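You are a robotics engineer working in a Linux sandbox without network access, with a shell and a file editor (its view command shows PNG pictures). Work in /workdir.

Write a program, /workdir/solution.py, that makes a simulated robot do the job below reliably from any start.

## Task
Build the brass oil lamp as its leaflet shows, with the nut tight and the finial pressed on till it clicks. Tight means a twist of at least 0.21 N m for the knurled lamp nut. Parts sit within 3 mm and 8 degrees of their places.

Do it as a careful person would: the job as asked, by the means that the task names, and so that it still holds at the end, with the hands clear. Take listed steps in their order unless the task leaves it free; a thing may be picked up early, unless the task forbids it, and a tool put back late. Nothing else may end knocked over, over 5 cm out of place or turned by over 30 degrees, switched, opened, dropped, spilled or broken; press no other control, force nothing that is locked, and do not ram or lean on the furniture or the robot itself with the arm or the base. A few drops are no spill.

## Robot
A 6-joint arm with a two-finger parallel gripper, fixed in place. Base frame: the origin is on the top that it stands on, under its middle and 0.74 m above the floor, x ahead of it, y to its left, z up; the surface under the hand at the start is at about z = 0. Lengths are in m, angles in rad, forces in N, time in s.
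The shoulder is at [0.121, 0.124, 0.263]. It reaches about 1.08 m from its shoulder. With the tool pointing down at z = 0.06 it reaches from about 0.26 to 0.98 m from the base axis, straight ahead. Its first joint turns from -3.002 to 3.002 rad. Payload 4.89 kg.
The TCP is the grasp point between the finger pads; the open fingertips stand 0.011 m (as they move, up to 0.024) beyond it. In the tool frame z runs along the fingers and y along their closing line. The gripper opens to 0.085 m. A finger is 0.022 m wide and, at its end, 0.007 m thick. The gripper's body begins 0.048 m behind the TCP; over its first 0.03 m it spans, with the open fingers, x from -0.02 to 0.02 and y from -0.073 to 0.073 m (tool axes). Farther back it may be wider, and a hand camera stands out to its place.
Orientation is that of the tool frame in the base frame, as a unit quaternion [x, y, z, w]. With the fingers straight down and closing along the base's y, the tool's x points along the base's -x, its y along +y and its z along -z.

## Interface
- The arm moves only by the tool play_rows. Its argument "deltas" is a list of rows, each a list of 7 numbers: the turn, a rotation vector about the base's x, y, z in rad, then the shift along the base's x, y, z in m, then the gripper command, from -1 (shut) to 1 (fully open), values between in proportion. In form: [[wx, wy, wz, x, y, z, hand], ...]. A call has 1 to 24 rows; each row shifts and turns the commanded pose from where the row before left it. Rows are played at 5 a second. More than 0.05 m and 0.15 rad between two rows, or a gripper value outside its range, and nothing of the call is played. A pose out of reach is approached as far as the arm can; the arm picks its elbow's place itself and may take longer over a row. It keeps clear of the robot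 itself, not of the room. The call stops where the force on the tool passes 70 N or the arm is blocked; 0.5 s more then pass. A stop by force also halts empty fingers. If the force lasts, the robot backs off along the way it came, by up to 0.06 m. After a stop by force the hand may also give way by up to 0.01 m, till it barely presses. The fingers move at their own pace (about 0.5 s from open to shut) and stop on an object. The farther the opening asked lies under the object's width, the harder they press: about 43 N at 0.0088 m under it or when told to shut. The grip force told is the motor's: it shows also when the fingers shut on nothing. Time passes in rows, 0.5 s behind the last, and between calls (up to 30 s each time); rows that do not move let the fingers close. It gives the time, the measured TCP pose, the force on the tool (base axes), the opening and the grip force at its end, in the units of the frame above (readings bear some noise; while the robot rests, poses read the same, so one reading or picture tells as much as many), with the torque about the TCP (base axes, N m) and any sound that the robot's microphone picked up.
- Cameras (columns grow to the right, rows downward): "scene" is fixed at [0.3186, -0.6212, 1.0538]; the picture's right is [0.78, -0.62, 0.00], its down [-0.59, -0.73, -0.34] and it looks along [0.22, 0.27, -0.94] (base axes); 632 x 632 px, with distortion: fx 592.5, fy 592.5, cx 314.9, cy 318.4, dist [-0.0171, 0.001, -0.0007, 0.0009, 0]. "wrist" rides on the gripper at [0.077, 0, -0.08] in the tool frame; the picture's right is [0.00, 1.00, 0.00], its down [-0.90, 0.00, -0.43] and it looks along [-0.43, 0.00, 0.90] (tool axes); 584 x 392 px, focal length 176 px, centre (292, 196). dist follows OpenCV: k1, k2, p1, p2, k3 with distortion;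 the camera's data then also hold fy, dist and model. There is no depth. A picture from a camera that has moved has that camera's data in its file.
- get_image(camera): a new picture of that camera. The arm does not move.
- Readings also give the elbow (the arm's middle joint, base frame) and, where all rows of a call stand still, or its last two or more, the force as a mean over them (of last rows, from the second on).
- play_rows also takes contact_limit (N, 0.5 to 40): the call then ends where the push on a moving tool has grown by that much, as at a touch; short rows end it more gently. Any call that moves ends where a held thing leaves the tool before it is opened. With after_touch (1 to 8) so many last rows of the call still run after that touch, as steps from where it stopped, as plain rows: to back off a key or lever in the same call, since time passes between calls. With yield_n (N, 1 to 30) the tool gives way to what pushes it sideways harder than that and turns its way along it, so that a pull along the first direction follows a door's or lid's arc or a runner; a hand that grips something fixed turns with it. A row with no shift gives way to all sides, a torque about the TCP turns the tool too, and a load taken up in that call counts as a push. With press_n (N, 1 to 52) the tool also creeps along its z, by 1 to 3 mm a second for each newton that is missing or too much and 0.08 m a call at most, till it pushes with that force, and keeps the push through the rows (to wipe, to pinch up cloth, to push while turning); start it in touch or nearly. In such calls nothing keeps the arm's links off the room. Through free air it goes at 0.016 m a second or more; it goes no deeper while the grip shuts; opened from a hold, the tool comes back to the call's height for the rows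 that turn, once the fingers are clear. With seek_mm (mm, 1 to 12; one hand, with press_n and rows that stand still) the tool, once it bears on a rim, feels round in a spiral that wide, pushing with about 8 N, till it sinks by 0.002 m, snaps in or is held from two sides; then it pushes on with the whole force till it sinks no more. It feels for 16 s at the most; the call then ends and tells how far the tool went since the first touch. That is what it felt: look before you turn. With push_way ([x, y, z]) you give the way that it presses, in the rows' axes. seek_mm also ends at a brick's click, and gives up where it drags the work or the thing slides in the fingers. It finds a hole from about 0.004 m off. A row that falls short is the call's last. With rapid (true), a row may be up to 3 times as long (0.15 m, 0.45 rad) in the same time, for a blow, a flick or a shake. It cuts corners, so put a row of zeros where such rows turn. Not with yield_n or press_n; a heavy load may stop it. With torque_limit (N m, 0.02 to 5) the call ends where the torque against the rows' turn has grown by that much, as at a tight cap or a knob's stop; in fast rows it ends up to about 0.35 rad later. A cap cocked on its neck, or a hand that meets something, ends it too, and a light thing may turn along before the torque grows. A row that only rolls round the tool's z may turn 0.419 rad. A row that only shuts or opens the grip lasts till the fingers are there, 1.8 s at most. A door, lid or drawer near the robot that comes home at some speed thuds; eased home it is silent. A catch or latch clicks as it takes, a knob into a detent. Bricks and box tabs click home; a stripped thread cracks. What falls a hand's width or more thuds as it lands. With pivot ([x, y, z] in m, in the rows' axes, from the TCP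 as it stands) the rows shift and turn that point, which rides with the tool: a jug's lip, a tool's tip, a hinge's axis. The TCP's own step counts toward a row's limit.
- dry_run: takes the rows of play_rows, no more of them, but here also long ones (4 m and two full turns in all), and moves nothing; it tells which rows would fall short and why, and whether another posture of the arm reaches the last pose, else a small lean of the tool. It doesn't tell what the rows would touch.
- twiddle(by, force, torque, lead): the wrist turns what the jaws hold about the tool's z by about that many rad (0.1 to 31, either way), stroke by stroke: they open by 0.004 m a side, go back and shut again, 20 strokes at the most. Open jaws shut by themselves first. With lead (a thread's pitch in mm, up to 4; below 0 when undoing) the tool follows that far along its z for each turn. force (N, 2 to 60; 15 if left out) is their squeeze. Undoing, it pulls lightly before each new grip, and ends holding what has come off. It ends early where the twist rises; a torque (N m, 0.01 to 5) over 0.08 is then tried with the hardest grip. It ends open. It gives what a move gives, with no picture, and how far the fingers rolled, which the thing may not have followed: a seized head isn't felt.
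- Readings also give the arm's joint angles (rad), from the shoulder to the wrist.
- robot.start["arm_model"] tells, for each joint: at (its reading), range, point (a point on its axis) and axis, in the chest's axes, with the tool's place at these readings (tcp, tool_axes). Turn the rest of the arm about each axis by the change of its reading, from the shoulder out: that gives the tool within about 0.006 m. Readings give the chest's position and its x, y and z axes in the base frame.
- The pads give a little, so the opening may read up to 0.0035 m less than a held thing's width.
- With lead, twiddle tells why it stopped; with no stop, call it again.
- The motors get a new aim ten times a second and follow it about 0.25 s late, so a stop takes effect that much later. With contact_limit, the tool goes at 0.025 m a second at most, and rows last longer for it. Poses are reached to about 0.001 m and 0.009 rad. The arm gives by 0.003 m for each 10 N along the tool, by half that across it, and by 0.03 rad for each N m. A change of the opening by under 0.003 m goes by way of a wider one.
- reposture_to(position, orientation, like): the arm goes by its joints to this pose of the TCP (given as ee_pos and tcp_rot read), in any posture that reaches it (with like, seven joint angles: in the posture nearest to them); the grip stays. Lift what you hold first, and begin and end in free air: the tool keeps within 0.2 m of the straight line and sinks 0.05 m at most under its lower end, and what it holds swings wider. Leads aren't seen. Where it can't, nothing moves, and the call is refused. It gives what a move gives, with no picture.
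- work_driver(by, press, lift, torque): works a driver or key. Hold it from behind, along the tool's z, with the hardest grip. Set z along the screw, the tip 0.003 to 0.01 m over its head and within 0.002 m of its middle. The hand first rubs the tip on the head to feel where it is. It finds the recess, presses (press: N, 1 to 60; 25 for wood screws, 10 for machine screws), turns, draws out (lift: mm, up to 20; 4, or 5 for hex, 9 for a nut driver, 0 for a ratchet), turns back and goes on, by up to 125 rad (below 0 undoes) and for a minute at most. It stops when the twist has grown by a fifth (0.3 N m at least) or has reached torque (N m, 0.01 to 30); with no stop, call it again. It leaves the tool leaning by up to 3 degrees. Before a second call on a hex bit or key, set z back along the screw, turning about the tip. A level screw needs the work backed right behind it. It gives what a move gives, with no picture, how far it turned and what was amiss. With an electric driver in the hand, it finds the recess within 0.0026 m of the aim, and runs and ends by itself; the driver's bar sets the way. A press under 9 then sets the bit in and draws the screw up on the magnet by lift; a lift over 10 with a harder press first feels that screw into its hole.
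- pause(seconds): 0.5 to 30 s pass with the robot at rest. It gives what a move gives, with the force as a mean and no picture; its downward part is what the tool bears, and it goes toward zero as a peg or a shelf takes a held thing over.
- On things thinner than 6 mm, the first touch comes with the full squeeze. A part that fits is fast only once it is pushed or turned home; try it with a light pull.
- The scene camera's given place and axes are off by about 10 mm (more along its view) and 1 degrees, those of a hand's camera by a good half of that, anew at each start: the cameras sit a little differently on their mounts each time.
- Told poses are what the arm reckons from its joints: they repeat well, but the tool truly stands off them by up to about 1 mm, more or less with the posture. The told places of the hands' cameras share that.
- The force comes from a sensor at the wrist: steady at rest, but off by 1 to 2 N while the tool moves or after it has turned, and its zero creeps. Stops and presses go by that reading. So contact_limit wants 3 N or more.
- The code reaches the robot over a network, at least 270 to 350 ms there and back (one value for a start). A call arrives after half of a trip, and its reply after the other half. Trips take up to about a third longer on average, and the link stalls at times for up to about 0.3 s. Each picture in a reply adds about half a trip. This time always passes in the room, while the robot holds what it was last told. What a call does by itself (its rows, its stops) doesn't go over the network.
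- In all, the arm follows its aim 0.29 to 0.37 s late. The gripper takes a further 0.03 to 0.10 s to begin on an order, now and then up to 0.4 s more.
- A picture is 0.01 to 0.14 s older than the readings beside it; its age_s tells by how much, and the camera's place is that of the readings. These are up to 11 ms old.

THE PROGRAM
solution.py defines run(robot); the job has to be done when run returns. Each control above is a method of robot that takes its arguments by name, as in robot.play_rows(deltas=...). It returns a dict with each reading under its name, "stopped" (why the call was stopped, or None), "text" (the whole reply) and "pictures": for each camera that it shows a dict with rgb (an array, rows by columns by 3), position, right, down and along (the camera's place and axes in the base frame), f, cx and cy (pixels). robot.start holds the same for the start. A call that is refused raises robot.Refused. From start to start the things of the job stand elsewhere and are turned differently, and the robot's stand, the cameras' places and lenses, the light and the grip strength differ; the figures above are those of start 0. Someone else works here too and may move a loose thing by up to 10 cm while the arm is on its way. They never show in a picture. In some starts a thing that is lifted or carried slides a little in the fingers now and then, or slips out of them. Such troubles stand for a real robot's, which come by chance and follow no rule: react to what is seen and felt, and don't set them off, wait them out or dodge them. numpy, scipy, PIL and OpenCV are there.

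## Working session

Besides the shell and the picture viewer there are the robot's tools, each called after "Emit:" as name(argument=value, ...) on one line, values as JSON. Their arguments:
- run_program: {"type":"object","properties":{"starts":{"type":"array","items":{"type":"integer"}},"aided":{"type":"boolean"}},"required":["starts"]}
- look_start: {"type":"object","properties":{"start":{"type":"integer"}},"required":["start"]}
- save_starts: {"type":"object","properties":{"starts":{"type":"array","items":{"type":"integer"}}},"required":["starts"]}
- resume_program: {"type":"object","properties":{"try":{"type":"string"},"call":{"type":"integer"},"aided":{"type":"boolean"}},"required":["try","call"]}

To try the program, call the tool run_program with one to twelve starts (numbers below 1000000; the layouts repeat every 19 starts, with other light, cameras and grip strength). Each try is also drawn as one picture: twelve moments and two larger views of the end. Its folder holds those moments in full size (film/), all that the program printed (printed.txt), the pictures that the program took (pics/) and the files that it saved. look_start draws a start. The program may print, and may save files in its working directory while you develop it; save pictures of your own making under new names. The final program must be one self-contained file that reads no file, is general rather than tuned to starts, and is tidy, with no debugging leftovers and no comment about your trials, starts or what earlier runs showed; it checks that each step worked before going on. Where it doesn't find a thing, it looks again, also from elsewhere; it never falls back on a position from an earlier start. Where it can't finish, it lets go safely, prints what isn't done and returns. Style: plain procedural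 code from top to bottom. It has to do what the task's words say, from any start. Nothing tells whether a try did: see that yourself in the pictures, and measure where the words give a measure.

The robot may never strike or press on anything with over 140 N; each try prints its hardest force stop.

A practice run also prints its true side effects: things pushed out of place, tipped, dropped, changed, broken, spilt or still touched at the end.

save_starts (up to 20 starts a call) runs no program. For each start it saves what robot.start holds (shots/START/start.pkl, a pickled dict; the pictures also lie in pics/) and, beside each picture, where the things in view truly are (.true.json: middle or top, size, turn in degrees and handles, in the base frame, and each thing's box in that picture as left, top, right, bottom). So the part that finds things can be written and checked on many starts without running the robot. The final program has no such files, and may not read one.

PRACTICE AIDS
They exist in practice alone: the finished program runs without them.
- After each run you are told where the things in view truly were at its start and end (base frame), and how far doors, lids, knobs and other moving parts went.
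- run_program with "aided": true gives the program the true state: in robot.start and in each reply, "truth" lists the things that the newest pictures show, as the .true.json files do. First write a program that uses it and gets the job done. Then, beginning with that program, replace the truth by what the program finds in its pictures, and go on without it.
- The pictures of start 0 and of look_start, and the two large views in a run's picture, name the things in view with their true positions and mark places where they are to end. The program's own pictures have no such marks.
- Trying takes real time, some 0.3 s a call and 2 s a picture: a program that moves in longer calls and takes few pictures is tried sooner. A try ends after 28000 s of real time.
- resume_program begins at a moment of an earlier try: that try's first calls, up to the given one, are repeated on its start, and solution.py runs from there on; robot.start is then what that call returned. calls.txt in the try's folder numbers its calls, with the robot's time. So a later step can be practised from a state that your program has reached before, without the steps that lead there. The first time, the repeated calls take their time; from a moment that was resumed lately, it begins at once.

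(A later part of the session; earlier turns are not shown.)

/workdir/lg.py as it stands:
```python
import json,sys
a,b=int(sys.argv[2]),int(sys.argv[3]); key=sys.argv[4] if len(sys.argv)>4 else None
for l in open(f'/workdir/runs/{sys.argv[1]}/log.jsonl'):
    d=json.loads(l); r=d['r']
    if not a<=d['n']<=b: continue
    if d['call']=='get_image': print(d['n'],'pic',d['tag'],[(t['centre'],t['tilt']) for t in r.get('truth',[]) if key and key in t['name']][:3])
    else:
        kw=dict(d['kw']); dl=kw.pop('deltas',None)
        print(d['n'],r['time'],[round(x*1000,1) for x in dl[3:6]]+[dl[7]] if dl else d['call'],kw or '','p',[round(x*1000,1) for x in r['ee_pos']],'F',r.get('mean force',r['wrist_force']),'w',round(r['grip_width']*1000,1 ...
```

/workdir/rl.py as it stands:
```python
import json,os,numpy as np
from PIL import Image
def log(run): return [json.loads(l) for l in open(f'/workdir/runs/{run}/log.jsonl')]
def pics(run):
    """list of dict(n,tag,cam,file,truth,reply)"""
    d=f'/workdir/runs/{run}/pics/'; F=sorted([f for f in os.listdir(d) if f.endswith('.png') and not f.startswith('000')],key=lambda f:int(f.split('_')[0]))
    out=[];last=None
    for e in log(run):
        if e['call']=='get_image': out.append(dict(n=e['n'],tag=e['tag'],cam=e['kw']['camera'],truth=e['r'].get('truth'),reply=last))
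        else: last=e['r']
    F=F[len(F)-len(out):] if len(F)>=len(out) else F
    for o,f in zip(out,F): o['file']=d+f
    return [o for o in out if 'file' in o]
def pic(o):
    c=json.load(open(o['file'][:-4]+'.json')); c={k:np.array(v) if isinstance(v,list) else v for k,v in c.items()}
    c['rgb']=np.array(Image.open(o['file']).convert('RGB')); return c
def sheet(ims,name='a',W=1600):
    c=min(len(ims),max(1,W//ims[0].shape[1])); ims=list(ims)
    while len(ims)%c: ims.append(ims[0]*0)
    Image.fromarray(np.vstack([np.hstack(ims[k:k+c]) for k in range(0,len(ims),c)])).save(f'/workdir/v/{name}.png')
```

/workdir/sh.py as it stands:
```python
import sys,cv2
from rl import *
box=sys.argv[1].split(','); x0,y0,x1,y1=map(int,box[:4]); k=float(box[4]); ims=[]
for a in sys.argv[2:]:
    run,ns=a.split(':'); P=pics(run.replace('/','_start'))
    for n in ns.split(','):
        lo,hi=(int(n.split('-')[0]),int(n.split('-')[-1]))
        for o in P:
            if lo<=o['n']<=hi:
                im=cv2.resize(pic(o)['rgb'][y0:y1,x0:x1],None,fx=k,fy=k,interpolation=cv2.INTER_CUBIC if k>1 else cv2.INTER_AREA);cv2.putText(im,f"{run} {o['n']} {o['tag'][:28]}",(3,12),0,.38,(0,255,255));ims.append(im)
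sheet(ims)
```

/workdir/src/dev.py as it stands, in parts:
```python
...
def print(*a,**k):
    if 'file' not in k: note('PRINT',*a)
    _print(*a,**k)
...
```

Emit:
run_program(starts=[31,33,34,35,36,37,38,28], aided=true)

```text
start 31: the program ran to its end; ended at 2032 s after 849 calls; force stops 0; side effects: none; picture: runs/027_start31/film.png
truly, at the start (base frame, m): lamp foot middle [0.129, -0.616, 0.1], turned 34.0 degrees; wide brass collar middle [0.103, -0.461, 0.007], turned -166.0 degrees; large baluster middle [0.21, -0.741, 0.016], turned -106.0 degrees; large lamp tier middle [0.241, -0.267, 0.008], turned 95.0 degrees; oil cup middle [0.339, -0.503, 0.014], turned 84.0 degrees; oil cup middle [0.266, -0.474, 0.014], turned -161.0 degrees; oil cup middle [0.318, -0.876, 0.014], turned -95.0 degrees; oil cup middle [0.244, -0.949, 0.014], turned 109.0 degrees; oil cup middle [0.158, -0.887, 0.014], turned -149.0 degrees; oil cup middle [0.415, -0.959, 0.014], turned 65.0 degrees; red enamel bead middle [0.402, -0.664, 0.009], turned 77.0 degrees; small baluster middle [0.255, -0.644, 0.012], turned 99.0 degrees; small lamp tier middle [0.5, -0.217, 0.008], turned 94.0 degrees; oil cup middle [0.338, -0.753, 0.014], turned 147.0 degrees; oil cup middle [0.497, -0.906, 0.014], turned 24.0 degrees; oil cup middle [0.103, -0.743, 0.014], turned 147.0 degrees
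truly, at the end (base frame, m): large lamp tier middle [0.129, -0.616, 0.08], turned 117.0 degrees; oil cup middle [0.139, -0.654, 0.147], turned 69.0 degrees; oil cup middle [0.091, -0.625, 0.147], turned 153.0 degrees; oil cup middle [0.079, -0.584, 0.09], turned -92.0 degrees; oil cup middle [0.126, -0.676, 0.09], turned -24.0 degrees; oil cup middle [0.076, -0.643, 0.09], turned -165.0 degrees; oil cup middle [0.182, -0.589, 0.09], turned 60.0 degrees; small lamp tier middle [0.13, -0.616, 0.137], turned -31.0 degrees; oil cup middle [0.18, -0.649, 0.09], turned 146.0 degrees; oil cup middle [0.132, -0.557, 0.09], turned -11.0 degrees; oil cup middle [0.12, -0.578, 0.147], turned 10.0 degrees; oil cup middle [0.169, -0.607, 0.147], turned 130.0 degrees; blue enamel canopy middle [0.13, -0.616, 0.168], turned -126.0 degrees; knurled lamp nut middle [0.129, -0.616, 0.181], turned 5.0 degrees; pointed finial middle [0.129, -0.616, 0.208], turned -21.0 degrees
Looking again: the collar is not where it was.
Looking again: the arm was stopped on its way (stopped in row 1: the held thing left the tool; the commanded pose is now the measured one).
Looking again: the cup has slid in the fingers.
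Looking again: the cup has slipped out of the fingers.
Looking again: the blue disc has slipped out of the fingers.
The lamp is built.

start 33: the program ran to its end; ended at 2972 s after 1219 calls; force stops 0; side effects: none; picture: runs/027_start33/film.png
truly, at the start (base frame, m): lamp foot middle [0.587, -0.308, 0.1], turned 34.0 degrees; wide brass collar middle [0.635, -0.175, 0.007], turned 21.0 degrees; large baluster middle [0.867, -0.279, 0.016], turned 62.0 degrees; large lamp tier middle [0.345, -0.111, 0.008], turned -79.0 degrees; oil cup middle [0.964, -0.445, 0.014], turned 99.0 degrees; oil cup middle [0.737, -0.285, 0.014], turned 142.0 degrees; oil cup middle [0.42, -0.345, 0.014], turned 29.0 degrees; oil cup middle [0.825, -0.564, 0.014], turned -158.0 degrees; oil cup middle [0.541, -0.421, 0.014], turned 19.0 degrees; oil cup middle [0.676, -0.42, 0.014], turned 129.0 degrees; red enamel bead middle [0.473, -0.185, 0.009], turned 174.0 degrees; small baluster middle [0.769, -0.43, 0.012], turned -64.0 degrees; small lamp tier middle [0.491, 0.049, 0.008], turned -39.0 degrees; oil cup middle [0.759, -0.18, 0.014], turned 127.0 degrees; oil cup middle [0.901, -0.34, 0.014], turned -106.0 degrees; oil cup middle [0.978, -0.259, 0.014], turned -51.0 degrees
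truly, at the end (base frame, m): lamp foot middle [0.587, -0.308, 0.1], turned 34.0 degrees; large lamp tier middle [0.587, -0.308, 0.08], turned -24.0 degrees; oil cup middle [0.623, -0.356, 0.09], turned 157.0 degrees; oil cup middle [0.572, -0.344, 0.147], turned -11.0 degrees; oil cup middle [0.612, -0.253, 0.09], turned -166.0 degrees; oil cup middle [0.551, -0.29, 0.147], turned -72.0 degrees; oil cup middle [0.563, -0.362, 0.09], turned 113.0 degrees; small lamp tier middle [0.588, -0.307, 0.137], turned -69.0 degrees; oil cup middle [0.624, -0.323, 0.147], turned 52.0 degrees; oil cup middle [0.552, -0.26, 0.09], turned -88.0 degrees; oil cup middle [1.034, -0.235, 0.014], turned -43.0 degrees; oil cup middle [0.528, -0.314, 0.09], turned 100.0 degrees; green enamel bead middle [0.719, -0.221, 0.009], turned -160.0 degrees; blue enamel canopy middle [0.545, 0.153, 0.007], turned -113.0 degrees; knurled lamp nut middle [0.664, -0.108, 0.007], turned 112.0 degrees; pointed finial middle [0.805, -0.369, 0.017], turned -70.0 degrees
Looking again: the collar has slid in the fingers.
Looking again: the fingers did not close on the cup.
Looking again: there is no room to take the cup.
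Looking again: there is no room to take the cup.
Looking again: there is no room to take the cup.
Looking again: there is no room to take the cup.
Looking again: there is no room to take the cup.
Looking again: there is no room to take the cup.
Looking again: there is no room to take the cup.
Looking again: there is no room to take the cup.
Looking again: there is no room to take the cup.
Looking again: there is no room to take the cup.
Looking again: there is no room to take the cup.
Looking again: there is no room to take the cup.
Looking again: there is no room to take the cup.
Looking again: there is no room to take the cup.
Looking again: there is no room to take the cup.
Looking again: there is no room to take the cup.
Looking again: there is no room to take the cup.
Looking again: there is no room to take the cup.
Looking again: there is no room to take the cup.
Looking again: there is no room to take the cup.
Stopped: there is no room to take the cup. Not set on the lamp: cup, green bead, blue disc, nut, finial.

start 34: the program ran to its end; ended at 1706 s after 727 calls; force stops 0; side effects: none; picture: runs/027_start34/film.png
truly, at the start (base frame, m): lamp foot middle [0.6, -0.282, 0.1], turned -53.0 degrees; wide brass collar middle [0.658, -0.408, 0.007], turned -86.0 degrees; large baluster middle [0.66, -0.517, 0.016], turned -98.0 degrees; large lamp tier middle [0.379, -0.118, 0.008], turned -41.0 degrees; oil cup middle [0.785, -0.237, 0.014], turned -64.0 degrees; oil cup middle [0.488, -0.438, 0.014], turned -43.0 degrees; oil cup middle [1.001, -0.413, 0.014], turned 118.0 degrees; oil cup middle [0.742, -0.457, 0.014], turned 30.0 degrees; oil cup middle [0.822, -0.343, 0.014], turned -42.0 degrees; oil cup middle [0.797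, -0.52, 0.014], turned 53.0 degrees; red enamel bead middle [0.562, -0.004, 0.009], turned 58.0 degrees; small baluster middle [0.728, -0.304, 0.012], turned -56.0 degrees; small lamp tier middle [0.483, 0.072, 0.008], turned -149.0 degrees; oil cup middle [1.028, -0.361, 0.014], turned 130.0 degrees; oil cup middle [1.003, -0.244, 0.014], turned -76.0 degrees; oil cup middle [0.9, -0.505, 0.014], turned 45.0 degrees
truly, at the end (base frame, m): large lamp tier middle [0.6, -0.282, 0.08], turned 7.0 degrees; oil cup middle [0.567, -0.308, 0.147], turned -151.0 degrees; oil cup middle [0.624, -0.314, 0.147], turned -21.0 degrees; oil cup middle [0.648, -0.247, 0.09], turned 67.0 degrees; oil cup middle [0.574, -0.251, 0.147], turned 90.0 degrees; oil cup middle [0.63, -0.258, 0.147], turned 1.0 degrees; oil cup middle [0.552, -0.318, 0.09], turned 82.0 degrees; small lamp tier middle [0.599, -0.283, 0.137], turned 174.0 degrees; oil cup middle [0.655, -0.305, 0.09], turned -6.0 degrees; oil cup middle [0.545, -0.26, 0.09], turned -174.0 degrees; oil cup middle [0.593, -0.223, 0.09], turned 44.0 degrees; oil cup middle [0.607, -0.342, 0.09], turned -3.0 degrees; blue enamel canopy middle [0.599, -0.283, 0.168], turned -148.0 degrees; knurled lamp nut middle [0.6, -0.282, 0.181], turned 40.0 degrees; pointed finial middle [0.6, -0.282, 0.208], turned 158.0 degrees; lamp leaflet middle [0.826, -0.027, 0.133], turned -43.0 degrees
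Looking again: the small baluster is not where it was.
Looking again: the cup has slid in the fingers.
The lamp is built.

start 35: the program ran to its end; ended at 1333 s after 513 calls; force stops 0; side effects: none; picture: runs/027_start35/film.png
truly, at the start (base frame, m): lamp foot middle [0.721, -0.344, 0.1], turned 151.0 degrees; wide brass collar middle [0.84, -0.261, 0.007], turned 101.0 degrees; large baluster middle [0.866, -0.407, 0.016], turned 65.0 degrees; large lamp tier middle [0.375, -0.135, 0.008], turned -49.0 degrees; oil cup middle [1.044, -0.375, 0.014], turned -97.0 degrees; oil cup middle [0.856, -0.51, 0.014], turned -97.0 degrees; oil cup middle [0.916, -0.319, 0.014], turned 59.0 degrees; oil cup middle [0.969, -0.462, 0.014], turned -132.0 degrees; oil cup middle [0.651, -0.456, 0.014], turned 133.0 degrees; oil cup middle [0.58, -0.534, 0.014], turned 146.0 degrees; red enamel bead middle [0.54, -0.206, 0.009], turned -22.0 degrees; small baluster middle [0.798, -0.475, 0.012], turned -176.0 degrees; small lamp tier middle [0.517, 0.019, 0.008], turned 157.0 degrees; oil cup middle [0.54, -0.424, 0.014], turned -55.0 degrees; oil cup middle [0.582, -0.613, 0.014], turned -35.0 degrees; oil cup middle [0.797, -0.577, 0.014], turned -52.0 degrees
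truly, at the end (base frame, m): lamp foot middle [0.722, -0.344, 0.1], turned 152.0 degrees; large lamp tier middle [0.721, -0.344, 0.08], turned 30.0 degrees; oil cup middle [1.044, -0.375, 0.014], turned -97.0 degrees; oil cup middle [0.856, -0.51, 0.014], turned -97.0 degrees; oil cup middle [0.916, -0.319, 0.014], turned 59.0 degrees; oil cup middle [0.969, -0.462, 0.014], turned -132.0 degrees; oil cup middle [0.651, -0.456, 0.014], turned 133.0 degrees; oil cup middle [0.58, -0.534, 0.014], turned 146.0 degrees; red enamel bead middle [0.54, -0.206, 0.009], turned -22.0 degrees; small baluster middle [0.798, -0.475, 0.012], turned -176.0 degrees; small lamp tier middle [0.517, 0.019, 0.008], turned 157.0 degrees; oil cup middle [0.54, -0.424, 0.014], turned -55.0 degrees; oil cup middle [0.582, -0.613, 0.014], turned -35.0 degrees; oil cup middle [0.797, -0.577, 0.014], turned -52.0 degrees; oil cup middle [0.739, -0.164, 0.014], turned 101.0 degrees; green enamel bead middle [0.469, -0.266, 0.009], turned -55.0 degrees
Looking again: there is no room to take the cup.
Looking again: there is no room to take the cup.
Looking again: there is no room to take the cup.
Looking again: there is no room to take the cup.
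Looking again: there is no room to take the cup.
Looking again: there is no room to take the cup.
Looking again: there is no room to take the cup.
Looking again: there is no room to take the cup.
Looking again: there is no room to take the cup.
Looking again: there is no room to take the cup.
Looking again: there is no room to take the cup.
Looking again: there is no room to take the cup.
Stopped: there is no room to take the cup. Not set on the lamp: cup, cup, cup, cup, cup, cup, red bead, small baluster, small tier, cup, cup, cup, cup, green bead, blue disc, nut, finial.

start 36: the program ran to its end; ended at 1459 s after 600 calls; force stops 0; side effects: none; picture: runs/027_start36/film.png
truly, at the start (base frame, m): lamp foot middle [0.429, -0.279, 0.1], turned -28.0 degrees; wide brass collar middle [0.518, -0.043, 0.007], turned -164.0 degrees; large baluster middle [0.676, -0.475, 0.016], turned 177.0 degrees; large lamp tier middle [0.321, -0.083, 0.008], turned -17.0 degrees; oil cup middle [0.927, -0.186, 0.014], turned -49.0 degrees; oil cup middle [0.906, -0.388, 0.014], turned 69.0 degrees; oil cup middle [0.86, -0.225, 0.014], turned 151.0 degrees; oil cup middle [0.573, -0.362, 0.014], turned -23.0 degrees; oil cup middle [0.992, -0.216, 0.014], turned -121.0 degrees; oil cup middle [0.782, -0.456, 0.014], turned -133.0 degrees; red enamel bead middle [0.646, -0.231, 0.009], turned 13.0 degrees; small baluster middle [0.677, -0.082, 0.012], turned 144.0 degrees; small lamp tier middle [0.493, 0.219, 0.008], turned -128.0 degrees; oil cup middle [0.595, -0.001, 0.014], turned 92.0 degrees; oil cup middle [0.572, -0.248, 0.014], turned -36.0 degrees; oil cup middle [0.879, -0.296, 0.014], turned -132.0 degrees
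truly, at the end (base frame, m): large lamp tier middle [0.429, -0.279, 0.08], turned 44.0 degrees; oil cup middle [0.388, -0.236, 0.09], turned 153.0 degrees; oil cup middle [0.446, -0.222, 0.09], turned 46.0 degrees; oil cup middle [0.471, -0.321, 0.09], turned 129.0 degrees; oil cup middle [0.449, -0.244, 0.147], turned -37.0 degrees; oil cup middle [0.487, -0.264, 0.09], turned 133.0 degrees; oil cup middle [0.413, -0.336, 0.09], turned -148.0 degrees; small lamp tier middle [0.429, -0.279, 0.137], turned 105.0 degrees; oil cup middle [0.41, -0.313, 0.147], turned -58.0 degrees; oil cup middle [0.395, -0.259, 0.147], turned -58.0 degrees; oil cup middle [0.371, -0.293, 0.09], turned -131.0 degrees; oil cup middle [0.464, -0.299, 0.147], turned 115.0 degrees; blue enamel canopy middle [0.43, -0.279, 0.168], turned -52.0 degrees; knurled lamp nut middle [0.429, -0.279, 0.181], turned 88.0 degrees; pointed finial middle [0.429, -0.279, 0.208], turned -4.0 degrees
The lamp is built.

start 37: the program ran to its end; ended at 6 s after 3 calls; force stops 0; side effects: none; picture: runs/027_start37/film.png
truly, at the start (base frame, m): lamp foot middle [0.154, -0.528, 0.1], turned 162.0 degrees; wide brass collar middle [0.091, -0.719, 0.007], turned 0.0 degrees; large baluster middle [0.21, -0.826, 0.016], turned 79.0 degrees; large lamp tier middle [0.212, -0.252, 0.008], turned -98.0 degrees; oil cup middle [0.379, -0.844, 0.014], turned 146.0 degrees; oil cup middle [0.417, -0.714, 0.014], turned 82.0 degrees; oil cup middle [0.354, -0.914, 0.014], turned 23.0 degrees; oil cup middle [0.046, -0.872, 0.014], turned -110.0 degrees; oil cup middle [0.299, -0.787, 0.014], turned -146.0 degrees; oil cup middle [0.307, -0.566, 0.014], turned -168.0 degrees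; red enamel bead middle [0.264, -0.621, 0.009], turned -4.0 degrees; small baluster middle [0.362, -0.765, 0.012], turned 79.0 degrees; small lamp tier middle [0.393, -0.277, 0.008], turned 0.0 degrees; oil cup middle [0.21, -0.92, 0.014], turned -78.0 degrees; oil cup middle [0.491, -0.911, 0.014], turned 11.0 degrees; oil cup middle [0.335, -0.647, 0.014], turned 10.0 degrees
truly, at the end (base frame, m): lamp foot middle [0.154, -0.528, 0.1], turned 162.0 degrees; wide brass collar middle [0.091, -0.719, 0.007], turned 0.0 degrees; large baluster middle [0.21, -0.826, 0.016], turned 79.0 degrees; large lamp tier middle [0.212, -0.252, 0.008], turned -98.0 degrees; oil cup middle [0.379, -0.844, 0.014], turned 146.0 degrees; oil cup middle [0.417, -0.714, 0.014], turned 82.0 degrees; oil cup middle [0.354, -0.914, 0.014], turned 23.0 degrees; oil cup middle [0.046, -0.872, 0.014], turned -110.0 degrees; oil cup middle [0.299, -0.787, 0.014], turned -146.0 degrees; oil cup middle [0.307, -0.566, 0.014], turned -168.0 degrees; red enamel bead middle [0.264, -0.621, 0.009], turned -4.0 degrees; small baluster middle [0.362, -0.765, 0.012], turned 79.0 degrees; small lamp tier middle [0.393, -0.277, 0.008], turned 0.0 degrees; oil cup middle [0.21, -0.92, 0.014], turned -78.0 degrees; oil cup middle [0.491, -0.911, 0.014], turned 11.0 degrees; oil cup middle [0.335, -0.647, 0.014], turned 10.0 degrees
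Stopped: the arm does not reach there. Not set on the lamp: collar, large baluster, large tier, cup, cup, cup, cup, cup, cup, red bead, small baluster, small tier, cup, cup, cup, cup, green bead, blue disc, nut, finial.

start 38: the program ran to its end; ended at 1522 s after 661 calls; force stops 0; side effects: none; picture: runs/027_start38/film.png
truly, at the start (base frame, m): lamp foot middle [0.617, -0.26, 0.1], turned -45.0 degrees; wide brass collar middle [0.591, -0.046, 0.007], turned 96.0 degrees; large baluster middle [0.85, -0.374, 0.016], turned 67.0 degrees; large lamp tier middle [0.435, -0.095, 0.008], turned -42.0 degrees; oil cup middle [0.808, -0.295, 0.014], turned 137.0 degrees; oil cup middle [0.757, -0.676, 0.014], turned -58.0 degrees; oil cup middle [0.613, -0.413, 0.014], turned 125.0 degrees; oil cup middle [0.489, -0.37, 0.014], turned 88.0 degrees; oil cup middle [0.633, -0.578, 0.014], turned -145.0 degrees; oil cup middle [0.751, -0.45, 0.014], turned -72.0 degrees; red enamel bead middle [0.729, -0.162, 0.009], turned -81.0 degrees; small baluster middle [0.792, -0.222, 0.012], turned 155.0 degrees; small lamp tier middle [0.517, 0.095, 0.008], turned -35.0 degrees; oil cup middle [0.637, -0.141, 0.014], turned -5.0 degrees; oil cup middle [0.746, -0.367, 0.014], turned -115.0 degrees; oil cup middle [0.882, -0.507, 0.014], turned -158.0 degrees
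truly, at the end (base frame, m): lamp foot middle [0.617, -0.26, 0.1], turned -45.0 degrees; large lamp tier middle [0.617, -0.26, 0.08], turned -16.0 degrees; oil cup middle [0.6, -0.317, 0.09], turned 128.0 degrees; oil cup middle [0.675, -0.245, 0.09], turned -120.0 degrees; oil cup middle [0.617, -0.22, 0.147], turned 109.0 degrees; oil cup middle [0.618, -0.3, 0.147], turned 120.0 degrees; oil cup middle [0.559, -0.274, 0.09], turned -130.0 degrees; oil cup middle [0.576, -0.216, 0.09], turned -39.0 degrees; small lamp tier middle [0.617, -0.26, 0.137], turned -134.0 degrees; oil cup middle [0.578, -0.26, 0.147], turned 41.0 degrees; oil cup middle [0.659, -0.302, 0.09], turned -92.0 degrees; oil cup middle [0.634, -0.202, 0.09], turned -168.0 degrees; oil cup middle [0.658, -0.26, 0.147], turned 105.0 degrees; blue enamel canopy middle [0.617, -0.259, 0.168], turned 112.0 degrees; knurled lamp nut middle [0.617, -0.26, 0.181], turned -122.0 degrees; pointed finial middle [0.617, -0.26, 0.208], turned -40.0 degrees
The lamp is built.

start 28: the program ran to its end; ended at 368 s after 149 calls; force stops 0; side effects: lamp tier big is still touched; picture: runs/027_start28/film.png
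truly, at the start (base frame, m): lamp foot middle [0.255, -0.52, 0.1], turned -89.0 degrees; wide brass collar middle [0.084, -0.38, 0.007], turned 108.0 degrees; large baluster middle [0.206, -0.75, 0.016], turned 82.0 degrees; large lamp tier middle [0.2, -0.245, 0.008], turned 94.0 degrees; oil cup middle [0.184, -0.629, 0.014], turned 70.0 degrees; oil cup middle [0.209, -0.95, 0.014], turned 18.0 degrees; oil cup middle [0.296, -0.716, 0.014], turned -84.0 degrees; oil cup middle [0.305, -0.622, 0.014], turned -147.0 degrees; oil cup middle [0.411, -0.822, 0.014], turned 124.0 degrees; oil cup middle [-0.005, -0.576, 0.014], turned -120.0 degrees; red enamel bead middle [0.117, -0.544, 0.009], turned -113.0 degrees; small baluster middle [0.442, -0.893, 0.012], turned 2.0 degrees; small lamp tier middle [0.502, -0.205, 0.008], turned -13.0 degrees; oil cup middle [0.383, -0.412, 0.014], turned -43.0 degrees; oil cup middle [0.248, -0.845, 0.014], turned 106.0 degrees; oil cup middle [0.369, -0.68, 0.014], turned -175.0 degrees
truly, at the end (base frame, m): lamp foot middle [0.255, -0.52, 0.1], turned -89.0 degrees; wide brass collar middle [0.255, -0.52, 0.033], turned -114.0 degrees; large baluster middle [0.255, -0.52, 0.056], turned 51.0 degrees; large lamp tier middle [0.255, -0.517, 0.247], turned -152.0 degrees; oil cup middle [0.184, -0.629, 0.014], turned 70.0 degrees; oil cup middle [0.209, -0.95, 0.014], turned 18.0 degrees; oil cup middle [0.296, -0.716, 0.014], turned -84.0 degrees; oil cup middle [0.305, -0.622, 0.014], turned -147.0 degrees; oil cup middle [0.411, -0.822, 0.014], turned 124.0 degrees; oil cup middle [-0.005, -0.576, 0.014], turned -120.0 degrees; red enamel bead middle [0.117, -0.544, 0.009], turned -113.0 degrees; small baluster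 middle [0.442, -0.893, 0.012], turned 2.0 degrees; small lamp tier middle [0.502, -0.205, 0.008], turned -13.0 degrees; oil cup middle [0.248, -0.845, 0.014], turned 106.0 degrees; oil cup middle [0.369, -0.68, 0.014], turned -175.0 degrees; oil cup middle [0.391, -0.759, 0.014], turned -84.0 degrees
Looking again: the large tier has slid in the fingers.
Looking again: no clear way for the arm.
Looking again: no clear way for the arm.
Looking again: no clear way for the arm.
Looking again: no clear way for the arm.
Looking again: no clear way for the arm.
Looking again: no clear way for the arm.
Looking again: no clear way for the arm.
Looking again: no clear way for the arm.
Looking again: no clear way for the arm.
Looking again: no clear way for the arm.
Looking again: no clear way for the arm.
Stopped: no clear way for the arm. Not set on the lamp: large tier, cup, cup, cup, cup, cup, cup, red bead, small baluster, small tier, cup, cup, cup, cup, green bead, blue disc, nut, finial.
The hand could not be cleared: no clear way for the arm.
```

```bash
cd /workdir; python lg.py 027_start37 0 5; python - <<'E'
import json
for l in open('/workdir/runs/027_start37/log.jsonl'):
    d=json.loads(l); print(d['n'],d['tag'],{k:v for k,v in d['r'].items() if k not in('truth','wrist_force','wrist_torque')})
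E
cat runs/027_start37/calls.txt | cut -c1-300; echo; tail -32 runs/027_start28/notes.txt | cut -c1-200
```

```text
1 2.9 [429.2, 317.5, 142.6, 23] {'contact_limit': 12} p [-190.9, -752.0, 307.4] F [0.3, 0.1, -0.6] w 85.1  
2 4.2 [0.0, 0.0, 0.0, 2]  p [-190.9, -752.0, 307.4] F [0.13, 0.09, -0.66] w 85.1  
3 5.4 [0.0, 0.0, 0.0, 1] {'contact_limit': 10} p [-191.0, -752.0, 307.4] F [0.0, -0.01, -0.01] w 85.1  
1 :find_table {'stopped': None, 'time': 2.9, 'ee_pos': [-0.1909, -0.752, 0.3074], 'tcp_rot': [0.0, 1.0, -0.001, 0.0], 'grip_width': 0.0851, 'finger_force': 0.0, 'joint angles': [-2.063, 0.75, 0.0, 0.881, 1.634, 1.571, -2.063], 'out of reach, approached as far as the arm can': "row 2 (row 2: the arm would meet the robot's body; short by 0.021 m and 0.0 rad)", "joints allow a turn about the tool's z of": [0.0, -0.873]}
2 :set_fingers<back_off {'stopped': None, 'time': 4.2, 'ee_pos': [-0.1909, -0.752, 0.3074], 'tcp_rot': [0.0, 1.0, -0.001, 0.0], 'mean force': [0.13, 0.09, -0.66], 'grip_width': 0.0851, 'finger_force': 0.0, 'joint angles': [-2.063, 0.75, 0.0, 0.881, 1.634, 1.571, -2.063], "joints allow a turn about the tool's z of": [0.0, -0.873]}
3 :back_off {'stopped': None, 'time': 5.4, 'ee_pos': [-0.191, -0.752, 0.3074], 'tcp_rot': [0.0, 1.0, -0.001, 0.0], 'mean force': [0.0, -0.01, -0.01], 'grip_width': 0.0851, 'finger_force': 0.1, 'joint angles': [-2.063, 0.75, 0.0, 0.881, 1.634, 1.571, -2.063], "joints allow a turn about the tool's z of": [0.0, -0.873]}
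1 2.9 s play_rows
2 4.2 s play_rows
3 5.4 s play_rows

82   push 6 True left 3.91 F [-0.2, -0.1, 0.5]
84 == large baluster t 223.3 cpu 36
84 plan large baluster [206.02, -749.0] room 6.98 lean 39.0 yaws [135.0, 105.0]
88   located [205.91, -748.88] by [-0.11, 0.12] 2
97   located [206.59, -748.5] by [0.68, 0.38] 2
101   offset [5.07, -5.91]
102   picked w 39.2 grip [14.06, 0.0, 29.96]
104   push 6 False left -0.23 F [0.3, 0.1, -1.5]
109   push 4 False left 0.27 F [0.0, -0.3, -2.0]
111   push 4 True left 4.07 F [0.0, -0.3, -1.5]
113 == large tier t 281.5 cpu 38
113 plan large tier [200.84, -244.06] room 5.57 lean 36.0 yaws [337.5, 97.5]
117   located [200.1, -243.97] by [-0.74, 0.1] 2
126   located [200.8, -242.68] by [0.71, 1.29] 2
130   offset [-1.76, 0.68]
131   picked w 24.0 grip [12.13, -0.0, 30.22]
134   push 6 False left -0.28 F [-0.3, 0.4, -2.8]
137   MOVED in hand
137 PRINT Looking again: the large tier has slid in the fingers.
138 PRINT Looking again: no clear way for the arm.
139 PRINT Looking again: no clear way for the arm.
140 PRINT Looking again: no clear way for the arm.
141 PRINT Looking again: no clear way for the arm.
142 PRINT Looking again: no clear way for the arm.
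143 PRINT Looking again: no clear way for the arm.
144 PRINT Looking again: no clear way for the arm.
145 PRINT Looking again: no clear way for the arm.
146 PRINT Looking again: no clear way for the arm.
147 PRINT Looking again: no clear way for the arm.
148 PRINT Looking again: no clear way for the arm.
148 PRINT Stopped: no clear way for the arm. Not set on the lamp: large tier, cup, cup, cup, cup, cup, cup, red bead, small baluster, small tier, cup, cup, cup, cup, green bead, blue disc, nut, finial
149 PRINT The hand could not be cleared: no clear way for the arm.
```

```bash
cd /workdir && grep -v "  rod\|  offset\|rod at\|  push\|pins" runs/027_start35/notes.txt | head -40 | cut -c1-200; echo ....; grep -v "  rod\|  offset\|rod at\|  push\|pins\|located\|picked" runs/027_start33/notes.txt | cut -c1-170 | head -90
```

```text
3 == collar t 22.7 cpu 4
21 mount [3.6, -0.56, 5.05, -4.2, 1.32, 3.43]
31 mount [3.78, -0.69, 5.28, -4.21, 1.15, 3.52]
31 survey [] found 20 of 20 missing []
38 plan collar [840.75, -261.92] room 3.71 lean 39.0 yaws [172.5, 142.5]
42   located [841.66, -261.95] by [0.91, -0.03] 2
51   located [840.78, -262.53] by [-0.88, -0.58] 2
56   picked w 44.8 grip [12.15, -0.0, 24.0]
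68 == large baluster t 198.2 cpu 34
68 plan large baluster [866.88, -408.61] room 6.98 lean 39.0 yaws [120.0, 142.5]
72   located [866.94, -408.73] by [0.06, -0.11] 2
81   located [867.32, -408.78] by [0.37, -0.05] 2
86   picked w 39.2 grip [13.05, -0.0, 28.7]
98 == large tier t 260.0 cpu 37
98 plan large tier [376.13, -136.09] room 5.57 lean 36.0 yaws [67.5, 142.5]
102   located [375.73, -135.8] by [-0.4, 0.29] 2
111   located [376.38, -136.19] by [0.66, -0.39] 2
116   picked w 24.0 grip [13.06, -0.0, 30.21]
132 tier angle 0.34 truth [0.0] needed 17
132 == cup t 329.4 cpu 40
132 plan cup [1045.3, -376.6] room -32.41 lean 50.0 yaws [187.5, 82.5]
132 PRINT Looking again: there is no room to take the cup.
159   pose nut [1061.96, -378.59] [49.84, 159.84] 0.56
159   pose finial [1046.46, -370.59] [49.84, 35.16] 0.63
159   pose cup [1043.96, -376.59] [0.0, 0.0] 1.32
159   pose small baluster [1057.96, -378.09] [49.84, 180.0] 0.7
159 inspected brass [1051.51, -379.97] 19.540000915527344
159 survey [('finial', 0.49)] found 17 of 17 missing []
166 tier angle 0.4 truth [0.0] needed 17
166 plan cup [1043.96, -376.59] room -32.0 lean 46.0 yaws [187.5, 82.5]
166 PRINT Looking again: there is no room to take the cup.
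193   pose nut [1063.46, -377.59] [55.0, 159.84] 0.62
193   pose finial [1044.96, -371.59] [49.84, 39.84] 0.66
193   pose cup [1043.96, -376.59] [0.0, 0.0] 1.33
193   pose small baluster [1054.46, -376.09] [49.84, 9.84] 0.6
193 inspected brass [1054.41, -377.22] 19.350000381469727
193 survey [('finial', 0.52)] found 17 of 17 missing []
200 tier angle 0.54 truth [0.0] needed 17
200 plan cup [1043.96, -376.59] room -32.0 lean 46.0 yaws [187.5, 82.5]
200 PRINT Looking again: there is no room to take the cup.
....
3 == collar t 11.9 cpu 4
21 mount [-3.34, -4.68, -3.62, -0.48, 1.13, -2.44]
31 mount [-3.25, -4.56, -3.43, -0.2, 1.13, -2.46]
44   pose finial [806.67, -367.62] [0.0, 0.0] 0.93
44 inspected brass [808.49, -367.19] 10.550000190734863
44 survey [] found 20 of 20 missing []
51 plan collar [636.39, -174.37] room 3.71 lean 39.0 yaws [150.0, 135.0]
77   MOVED in hand
77 PRINT Looking again: the collar has slid in the fingers.
82 plan collar [638.16, -173.43] room 3.71 lean 39.0 yaws [202.5, 195.0]
114 == large baluster t 298.0 cpu 55
114 plan large baluster [869.3, -277.9] room 5.81 lean 36.0 yaws [262.5, 135.0]
151 == large tier t 370.6 cpu 57
151 plan large tier [346.9, -109.63] room 5.57 lean 36.0 yaws [75.0, 135.0]
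188 tier angle 7.28 truth [8.0] needed 17
188 == cup t 443.1 cpu 60
188 plan cup [966.44, -444.01] room 8.94 lean 24.0 yaws [157.5, 75.0]
225 tier angle 7.99 truth [8.0] needed 16
225 == cup t 514.7 cpu 66
225 plan cup [980.89, -257.5] room 1.14 lean 42.0 yaws [232.5, 142.5]
233 PRINT Looking again: the fingers did not close on the cup.
260   pose cup [1036.45, -233.64] [0.0, 0.0] 1.22
260   pose finial [1052.95, -232.14] [72.0, 260.16] 0.66
260   pose nut [1052.95, -229.64] [0.0, 0.0] 0.74
260   pose small baluster [1048.95, -229.14] [49.84, 240.0] 0.78
260 inspected brass [1044.05, -231.89] 21.149999618530273
260 survey [('finial', 0.63)] found 16 of 16 missing []
267 tier angle 8.13 truth [8.0] needed 16
267 plan cup [1036.45, -233.64] room -7.3 lean 36.0 yaws [210.0, 142.5]
267 PRINT Looking again: there is no room to take the cup.
294   pose cup [1036.45, -233.64] [0.0, 0.0] 1.23
294   pose finial [1054.95, -223.64] [125.16, 60.0] 0.73
294   pose nut [1050.45, -230.64] [125.16, 60.0] 0.72
294   pose small baluster [1047.45, -227.64] [49.84, 249.84] 0.85
294 inspected brass [1042.6, -233.27] 20.360000610351562
294 survey [('finial', 0.58)] found 16 of 16 missing []
301 tier angle 8.04 truth [8.0] needed 16
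301 plan cup [1036.45, -233.64] room -7.3 lean 36.0 yaws [210.0, 142.5]
301 PRINT Looking again: there is no room to take the cup.
329   pose cup [1036.12, -233.56] [0.0, 0.0] 1.23
329   pose finial [1039.12, -237.56] [49.84, 345.0] 0.67
329   pose nut [1053.12, -229.06] [0.0, 0.0] 0.68
329   pose small baluster [1047.62, -227.06] [49.84, 255.0] 0.79
329 inspected brass [1042.6, -233.27] 20.389999389648438
329 survey [('finial', 0.57)] found 16 of 16 missing []
336 tier angle 8.03 truth [8.0] needed 16
336 plan cup [1036.12, -233.56] room -7.58 lean 36.0 yaws [210.0, 112.5]
336 PRINT Looking again: there is no room to take the cup.
364   pose cup [1036.45, -233.64] [0.0, 0.0] 1.2
364   pose finial [1054.45, -224.14] [125.16, 60.0] 0.72
364   pose nut [1050.45, -230.64] [125.16, 60.0] 0.69
364   pose small baluster [1047.95, -227.64] [49.84, 249.84] 0.84
364 inspected brass [1043.97, -234.72] 20.25
364 survey [('finial', 0.58)] found 16 of 16 missing []
371 tier angle 8.32 truth [8.0] needed 16
371 plan cup [1036.45, -233.64] room -7.3 lean 36.0 yaws [210.0, 105.0]
371 PRINT Looking again: there is no room to take the cup.
399   pose cup [1036.45, -234.14] [0.0, 0.0] 1.19
399   pose finial [1038.95, -238.14] [49.84, 339.84] 0.66
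399   pose nut [1054.95, -232.14] [49.84, 200.16] 0.69
399   pose small baluster [1047.95, -227.64] [49.84, 249.84] 0.82
399 inspected brass [1042.6, -233.27] 20.360000610351562
399 survey [('finial', 0.59)] found 16 of 16 missing []
406 tier angle 7.99 truth [8.0] needed 16
406 plan cup [1036.45, -234.14] room -6.94 lean 36.0 yaws [210.0, 142.5]
406 PRINT Looking again: there is no room to take the cup.
433   pose cup [1036.12, -233.56] [0.0, 0.0] 1.25
433   pose finial [1052.12, -230.56] [66.84, 275.16] 0.66
433   pose nut [1054.62, -232.06] [49.84, 200.16] 0.7
433   pose small baluster [1047.62, -227.56] [49.84, 249.84] 0.82
433 inspected brass [1042.6, -233.27] 20.479999542236328
433 survey [('finial', 0.63)] found 16 of 16 missing []
440 tier angle 8.19 truth [8.0] needed 16
440 plan cup [1036.12, -233.56] room -7.58 lean 36.0 yaws [210.0, 45.0]
440 PRINT Looking again: there is no room to take the cup.
467   pose cup [1036.45, -233.64] [0.0, 0.0] 1.21
467   pose finial [1038.95, -236.64] [49.84, 345.0] 0.69
467   pose nut [1054.95, -231.64] [49.84, 200.16] 0.67
467   pose small baluster [1046.95, -228.14] [49.84, 255.0] 0.8
467 inspected brass [1042.52, -236.09] 19.440000534057617
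467 survey [('finial', 0.6)] found 16 of 16 missing []
474 tier angle 8.15 truth [8.0] needed 16
474 plan cup [1036.45, -233.64] room -7.3 lean 36.0 yaws [210.0, 142.5]
474 PRINT Looking again: there is no room to take the cup.
502   pose cup [1035.62, -233.56] [0.0, 0.0] 1.26
502   pose finial [1050.62, -233.06] [60.16, 264.84] 0.63
502   pose nut [1052.62, -229.06] [0.0, 0.0] 0.72
502   pose small baluster [1048.12, -227.56] [49.84, 249.84] 0.76
502 inspected brass [1044.05, -231.89] 21.270000457763672
502 survey [('finial', 0.68)] found 16 of 16 missing []
```

```bash
cd /workdir && ls runs/027_start35/*.pkl runs/027_start33/*.pkl runs/027_start28/*.pkl | xargs -n1 basename | tr '\n' ' '; python lg.py 027_start33 226 235 "oil cup" | cut -c1-220; python sh.py 0,0,584,392,1.3 027/35:148-159 
```

```text
state113.pkl state3.pkl state84.pkl state114.pkl state151.pkl state188.pkl state225.pkl state3.pkl state568.pkl state597.pkl state624.pkl state650.pkl state675.pkl state706.pkl state736.pkl state765.pkl state789.pkl state813.pkl state838.pkl state132.pkl state3.pkl state68.pkl state98.pkl 226 524.1 [402.6, 63.2, -68.8, 24]  p [989.3, -247.3, 159.4] F [2.8, -2.5, 0.1] w 50.8  
227 525.3 [0.0, 0.0, 0.0, 1]  p [989.1, -247.5, 158.8] F [2.86, -2.58, 0.68] w 50.8  
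228 pic cup:locate<pick<bring<set_cup [([0.646, -0.299, 0.09], 0), ([0.737, -0.285, 0.014], 0), ([0.42, -0.345, 0.014], 0)]
229 527.8 [-14.0, -15.9, -72.0, 3]  p [975.1, -263.3, 86.9] F [2.8, -3.1, 0.8] w 50.8  
230 pic cup:locate<pick<bring<set_cup [([0.646, -0.299, 0.09], 0), ([0.737, -0.285, 0.014], 0), ([0.42, -0.345, 0.014], 0)]
231 531.1 [-0.0, -0.3, -45.1, 2] {'contact_limit': 6} p [975.6, -263.4, 42.2] F [-0.1, 0.1, -0.3] w 50.8  
232 532.8 [0.0, 0.0, 0.0, 2]  p [975.6, -263.4, 42.2] F [-0.45, 0.26, -0.41] w 38.0  
233 534.6 [0.0, 0.0, 0.0, 2]  p [975.6, -263.4, 42.1] F [-0.3, 0.27, -0.32] w 0.0  
234 536.1 [0.0, 0.0, 0.0, 2]  p [975.6, -263.4, 42.1] F [-0.16, 0.27, -0.34] w 12.0  
235 540.2 [0.0, 0.0, 77.9, 3] {'contact_limit': 10} p [975.2, -263.9, 120.3] F [-0.2, 0.1, -1.1] w 12.0  
```

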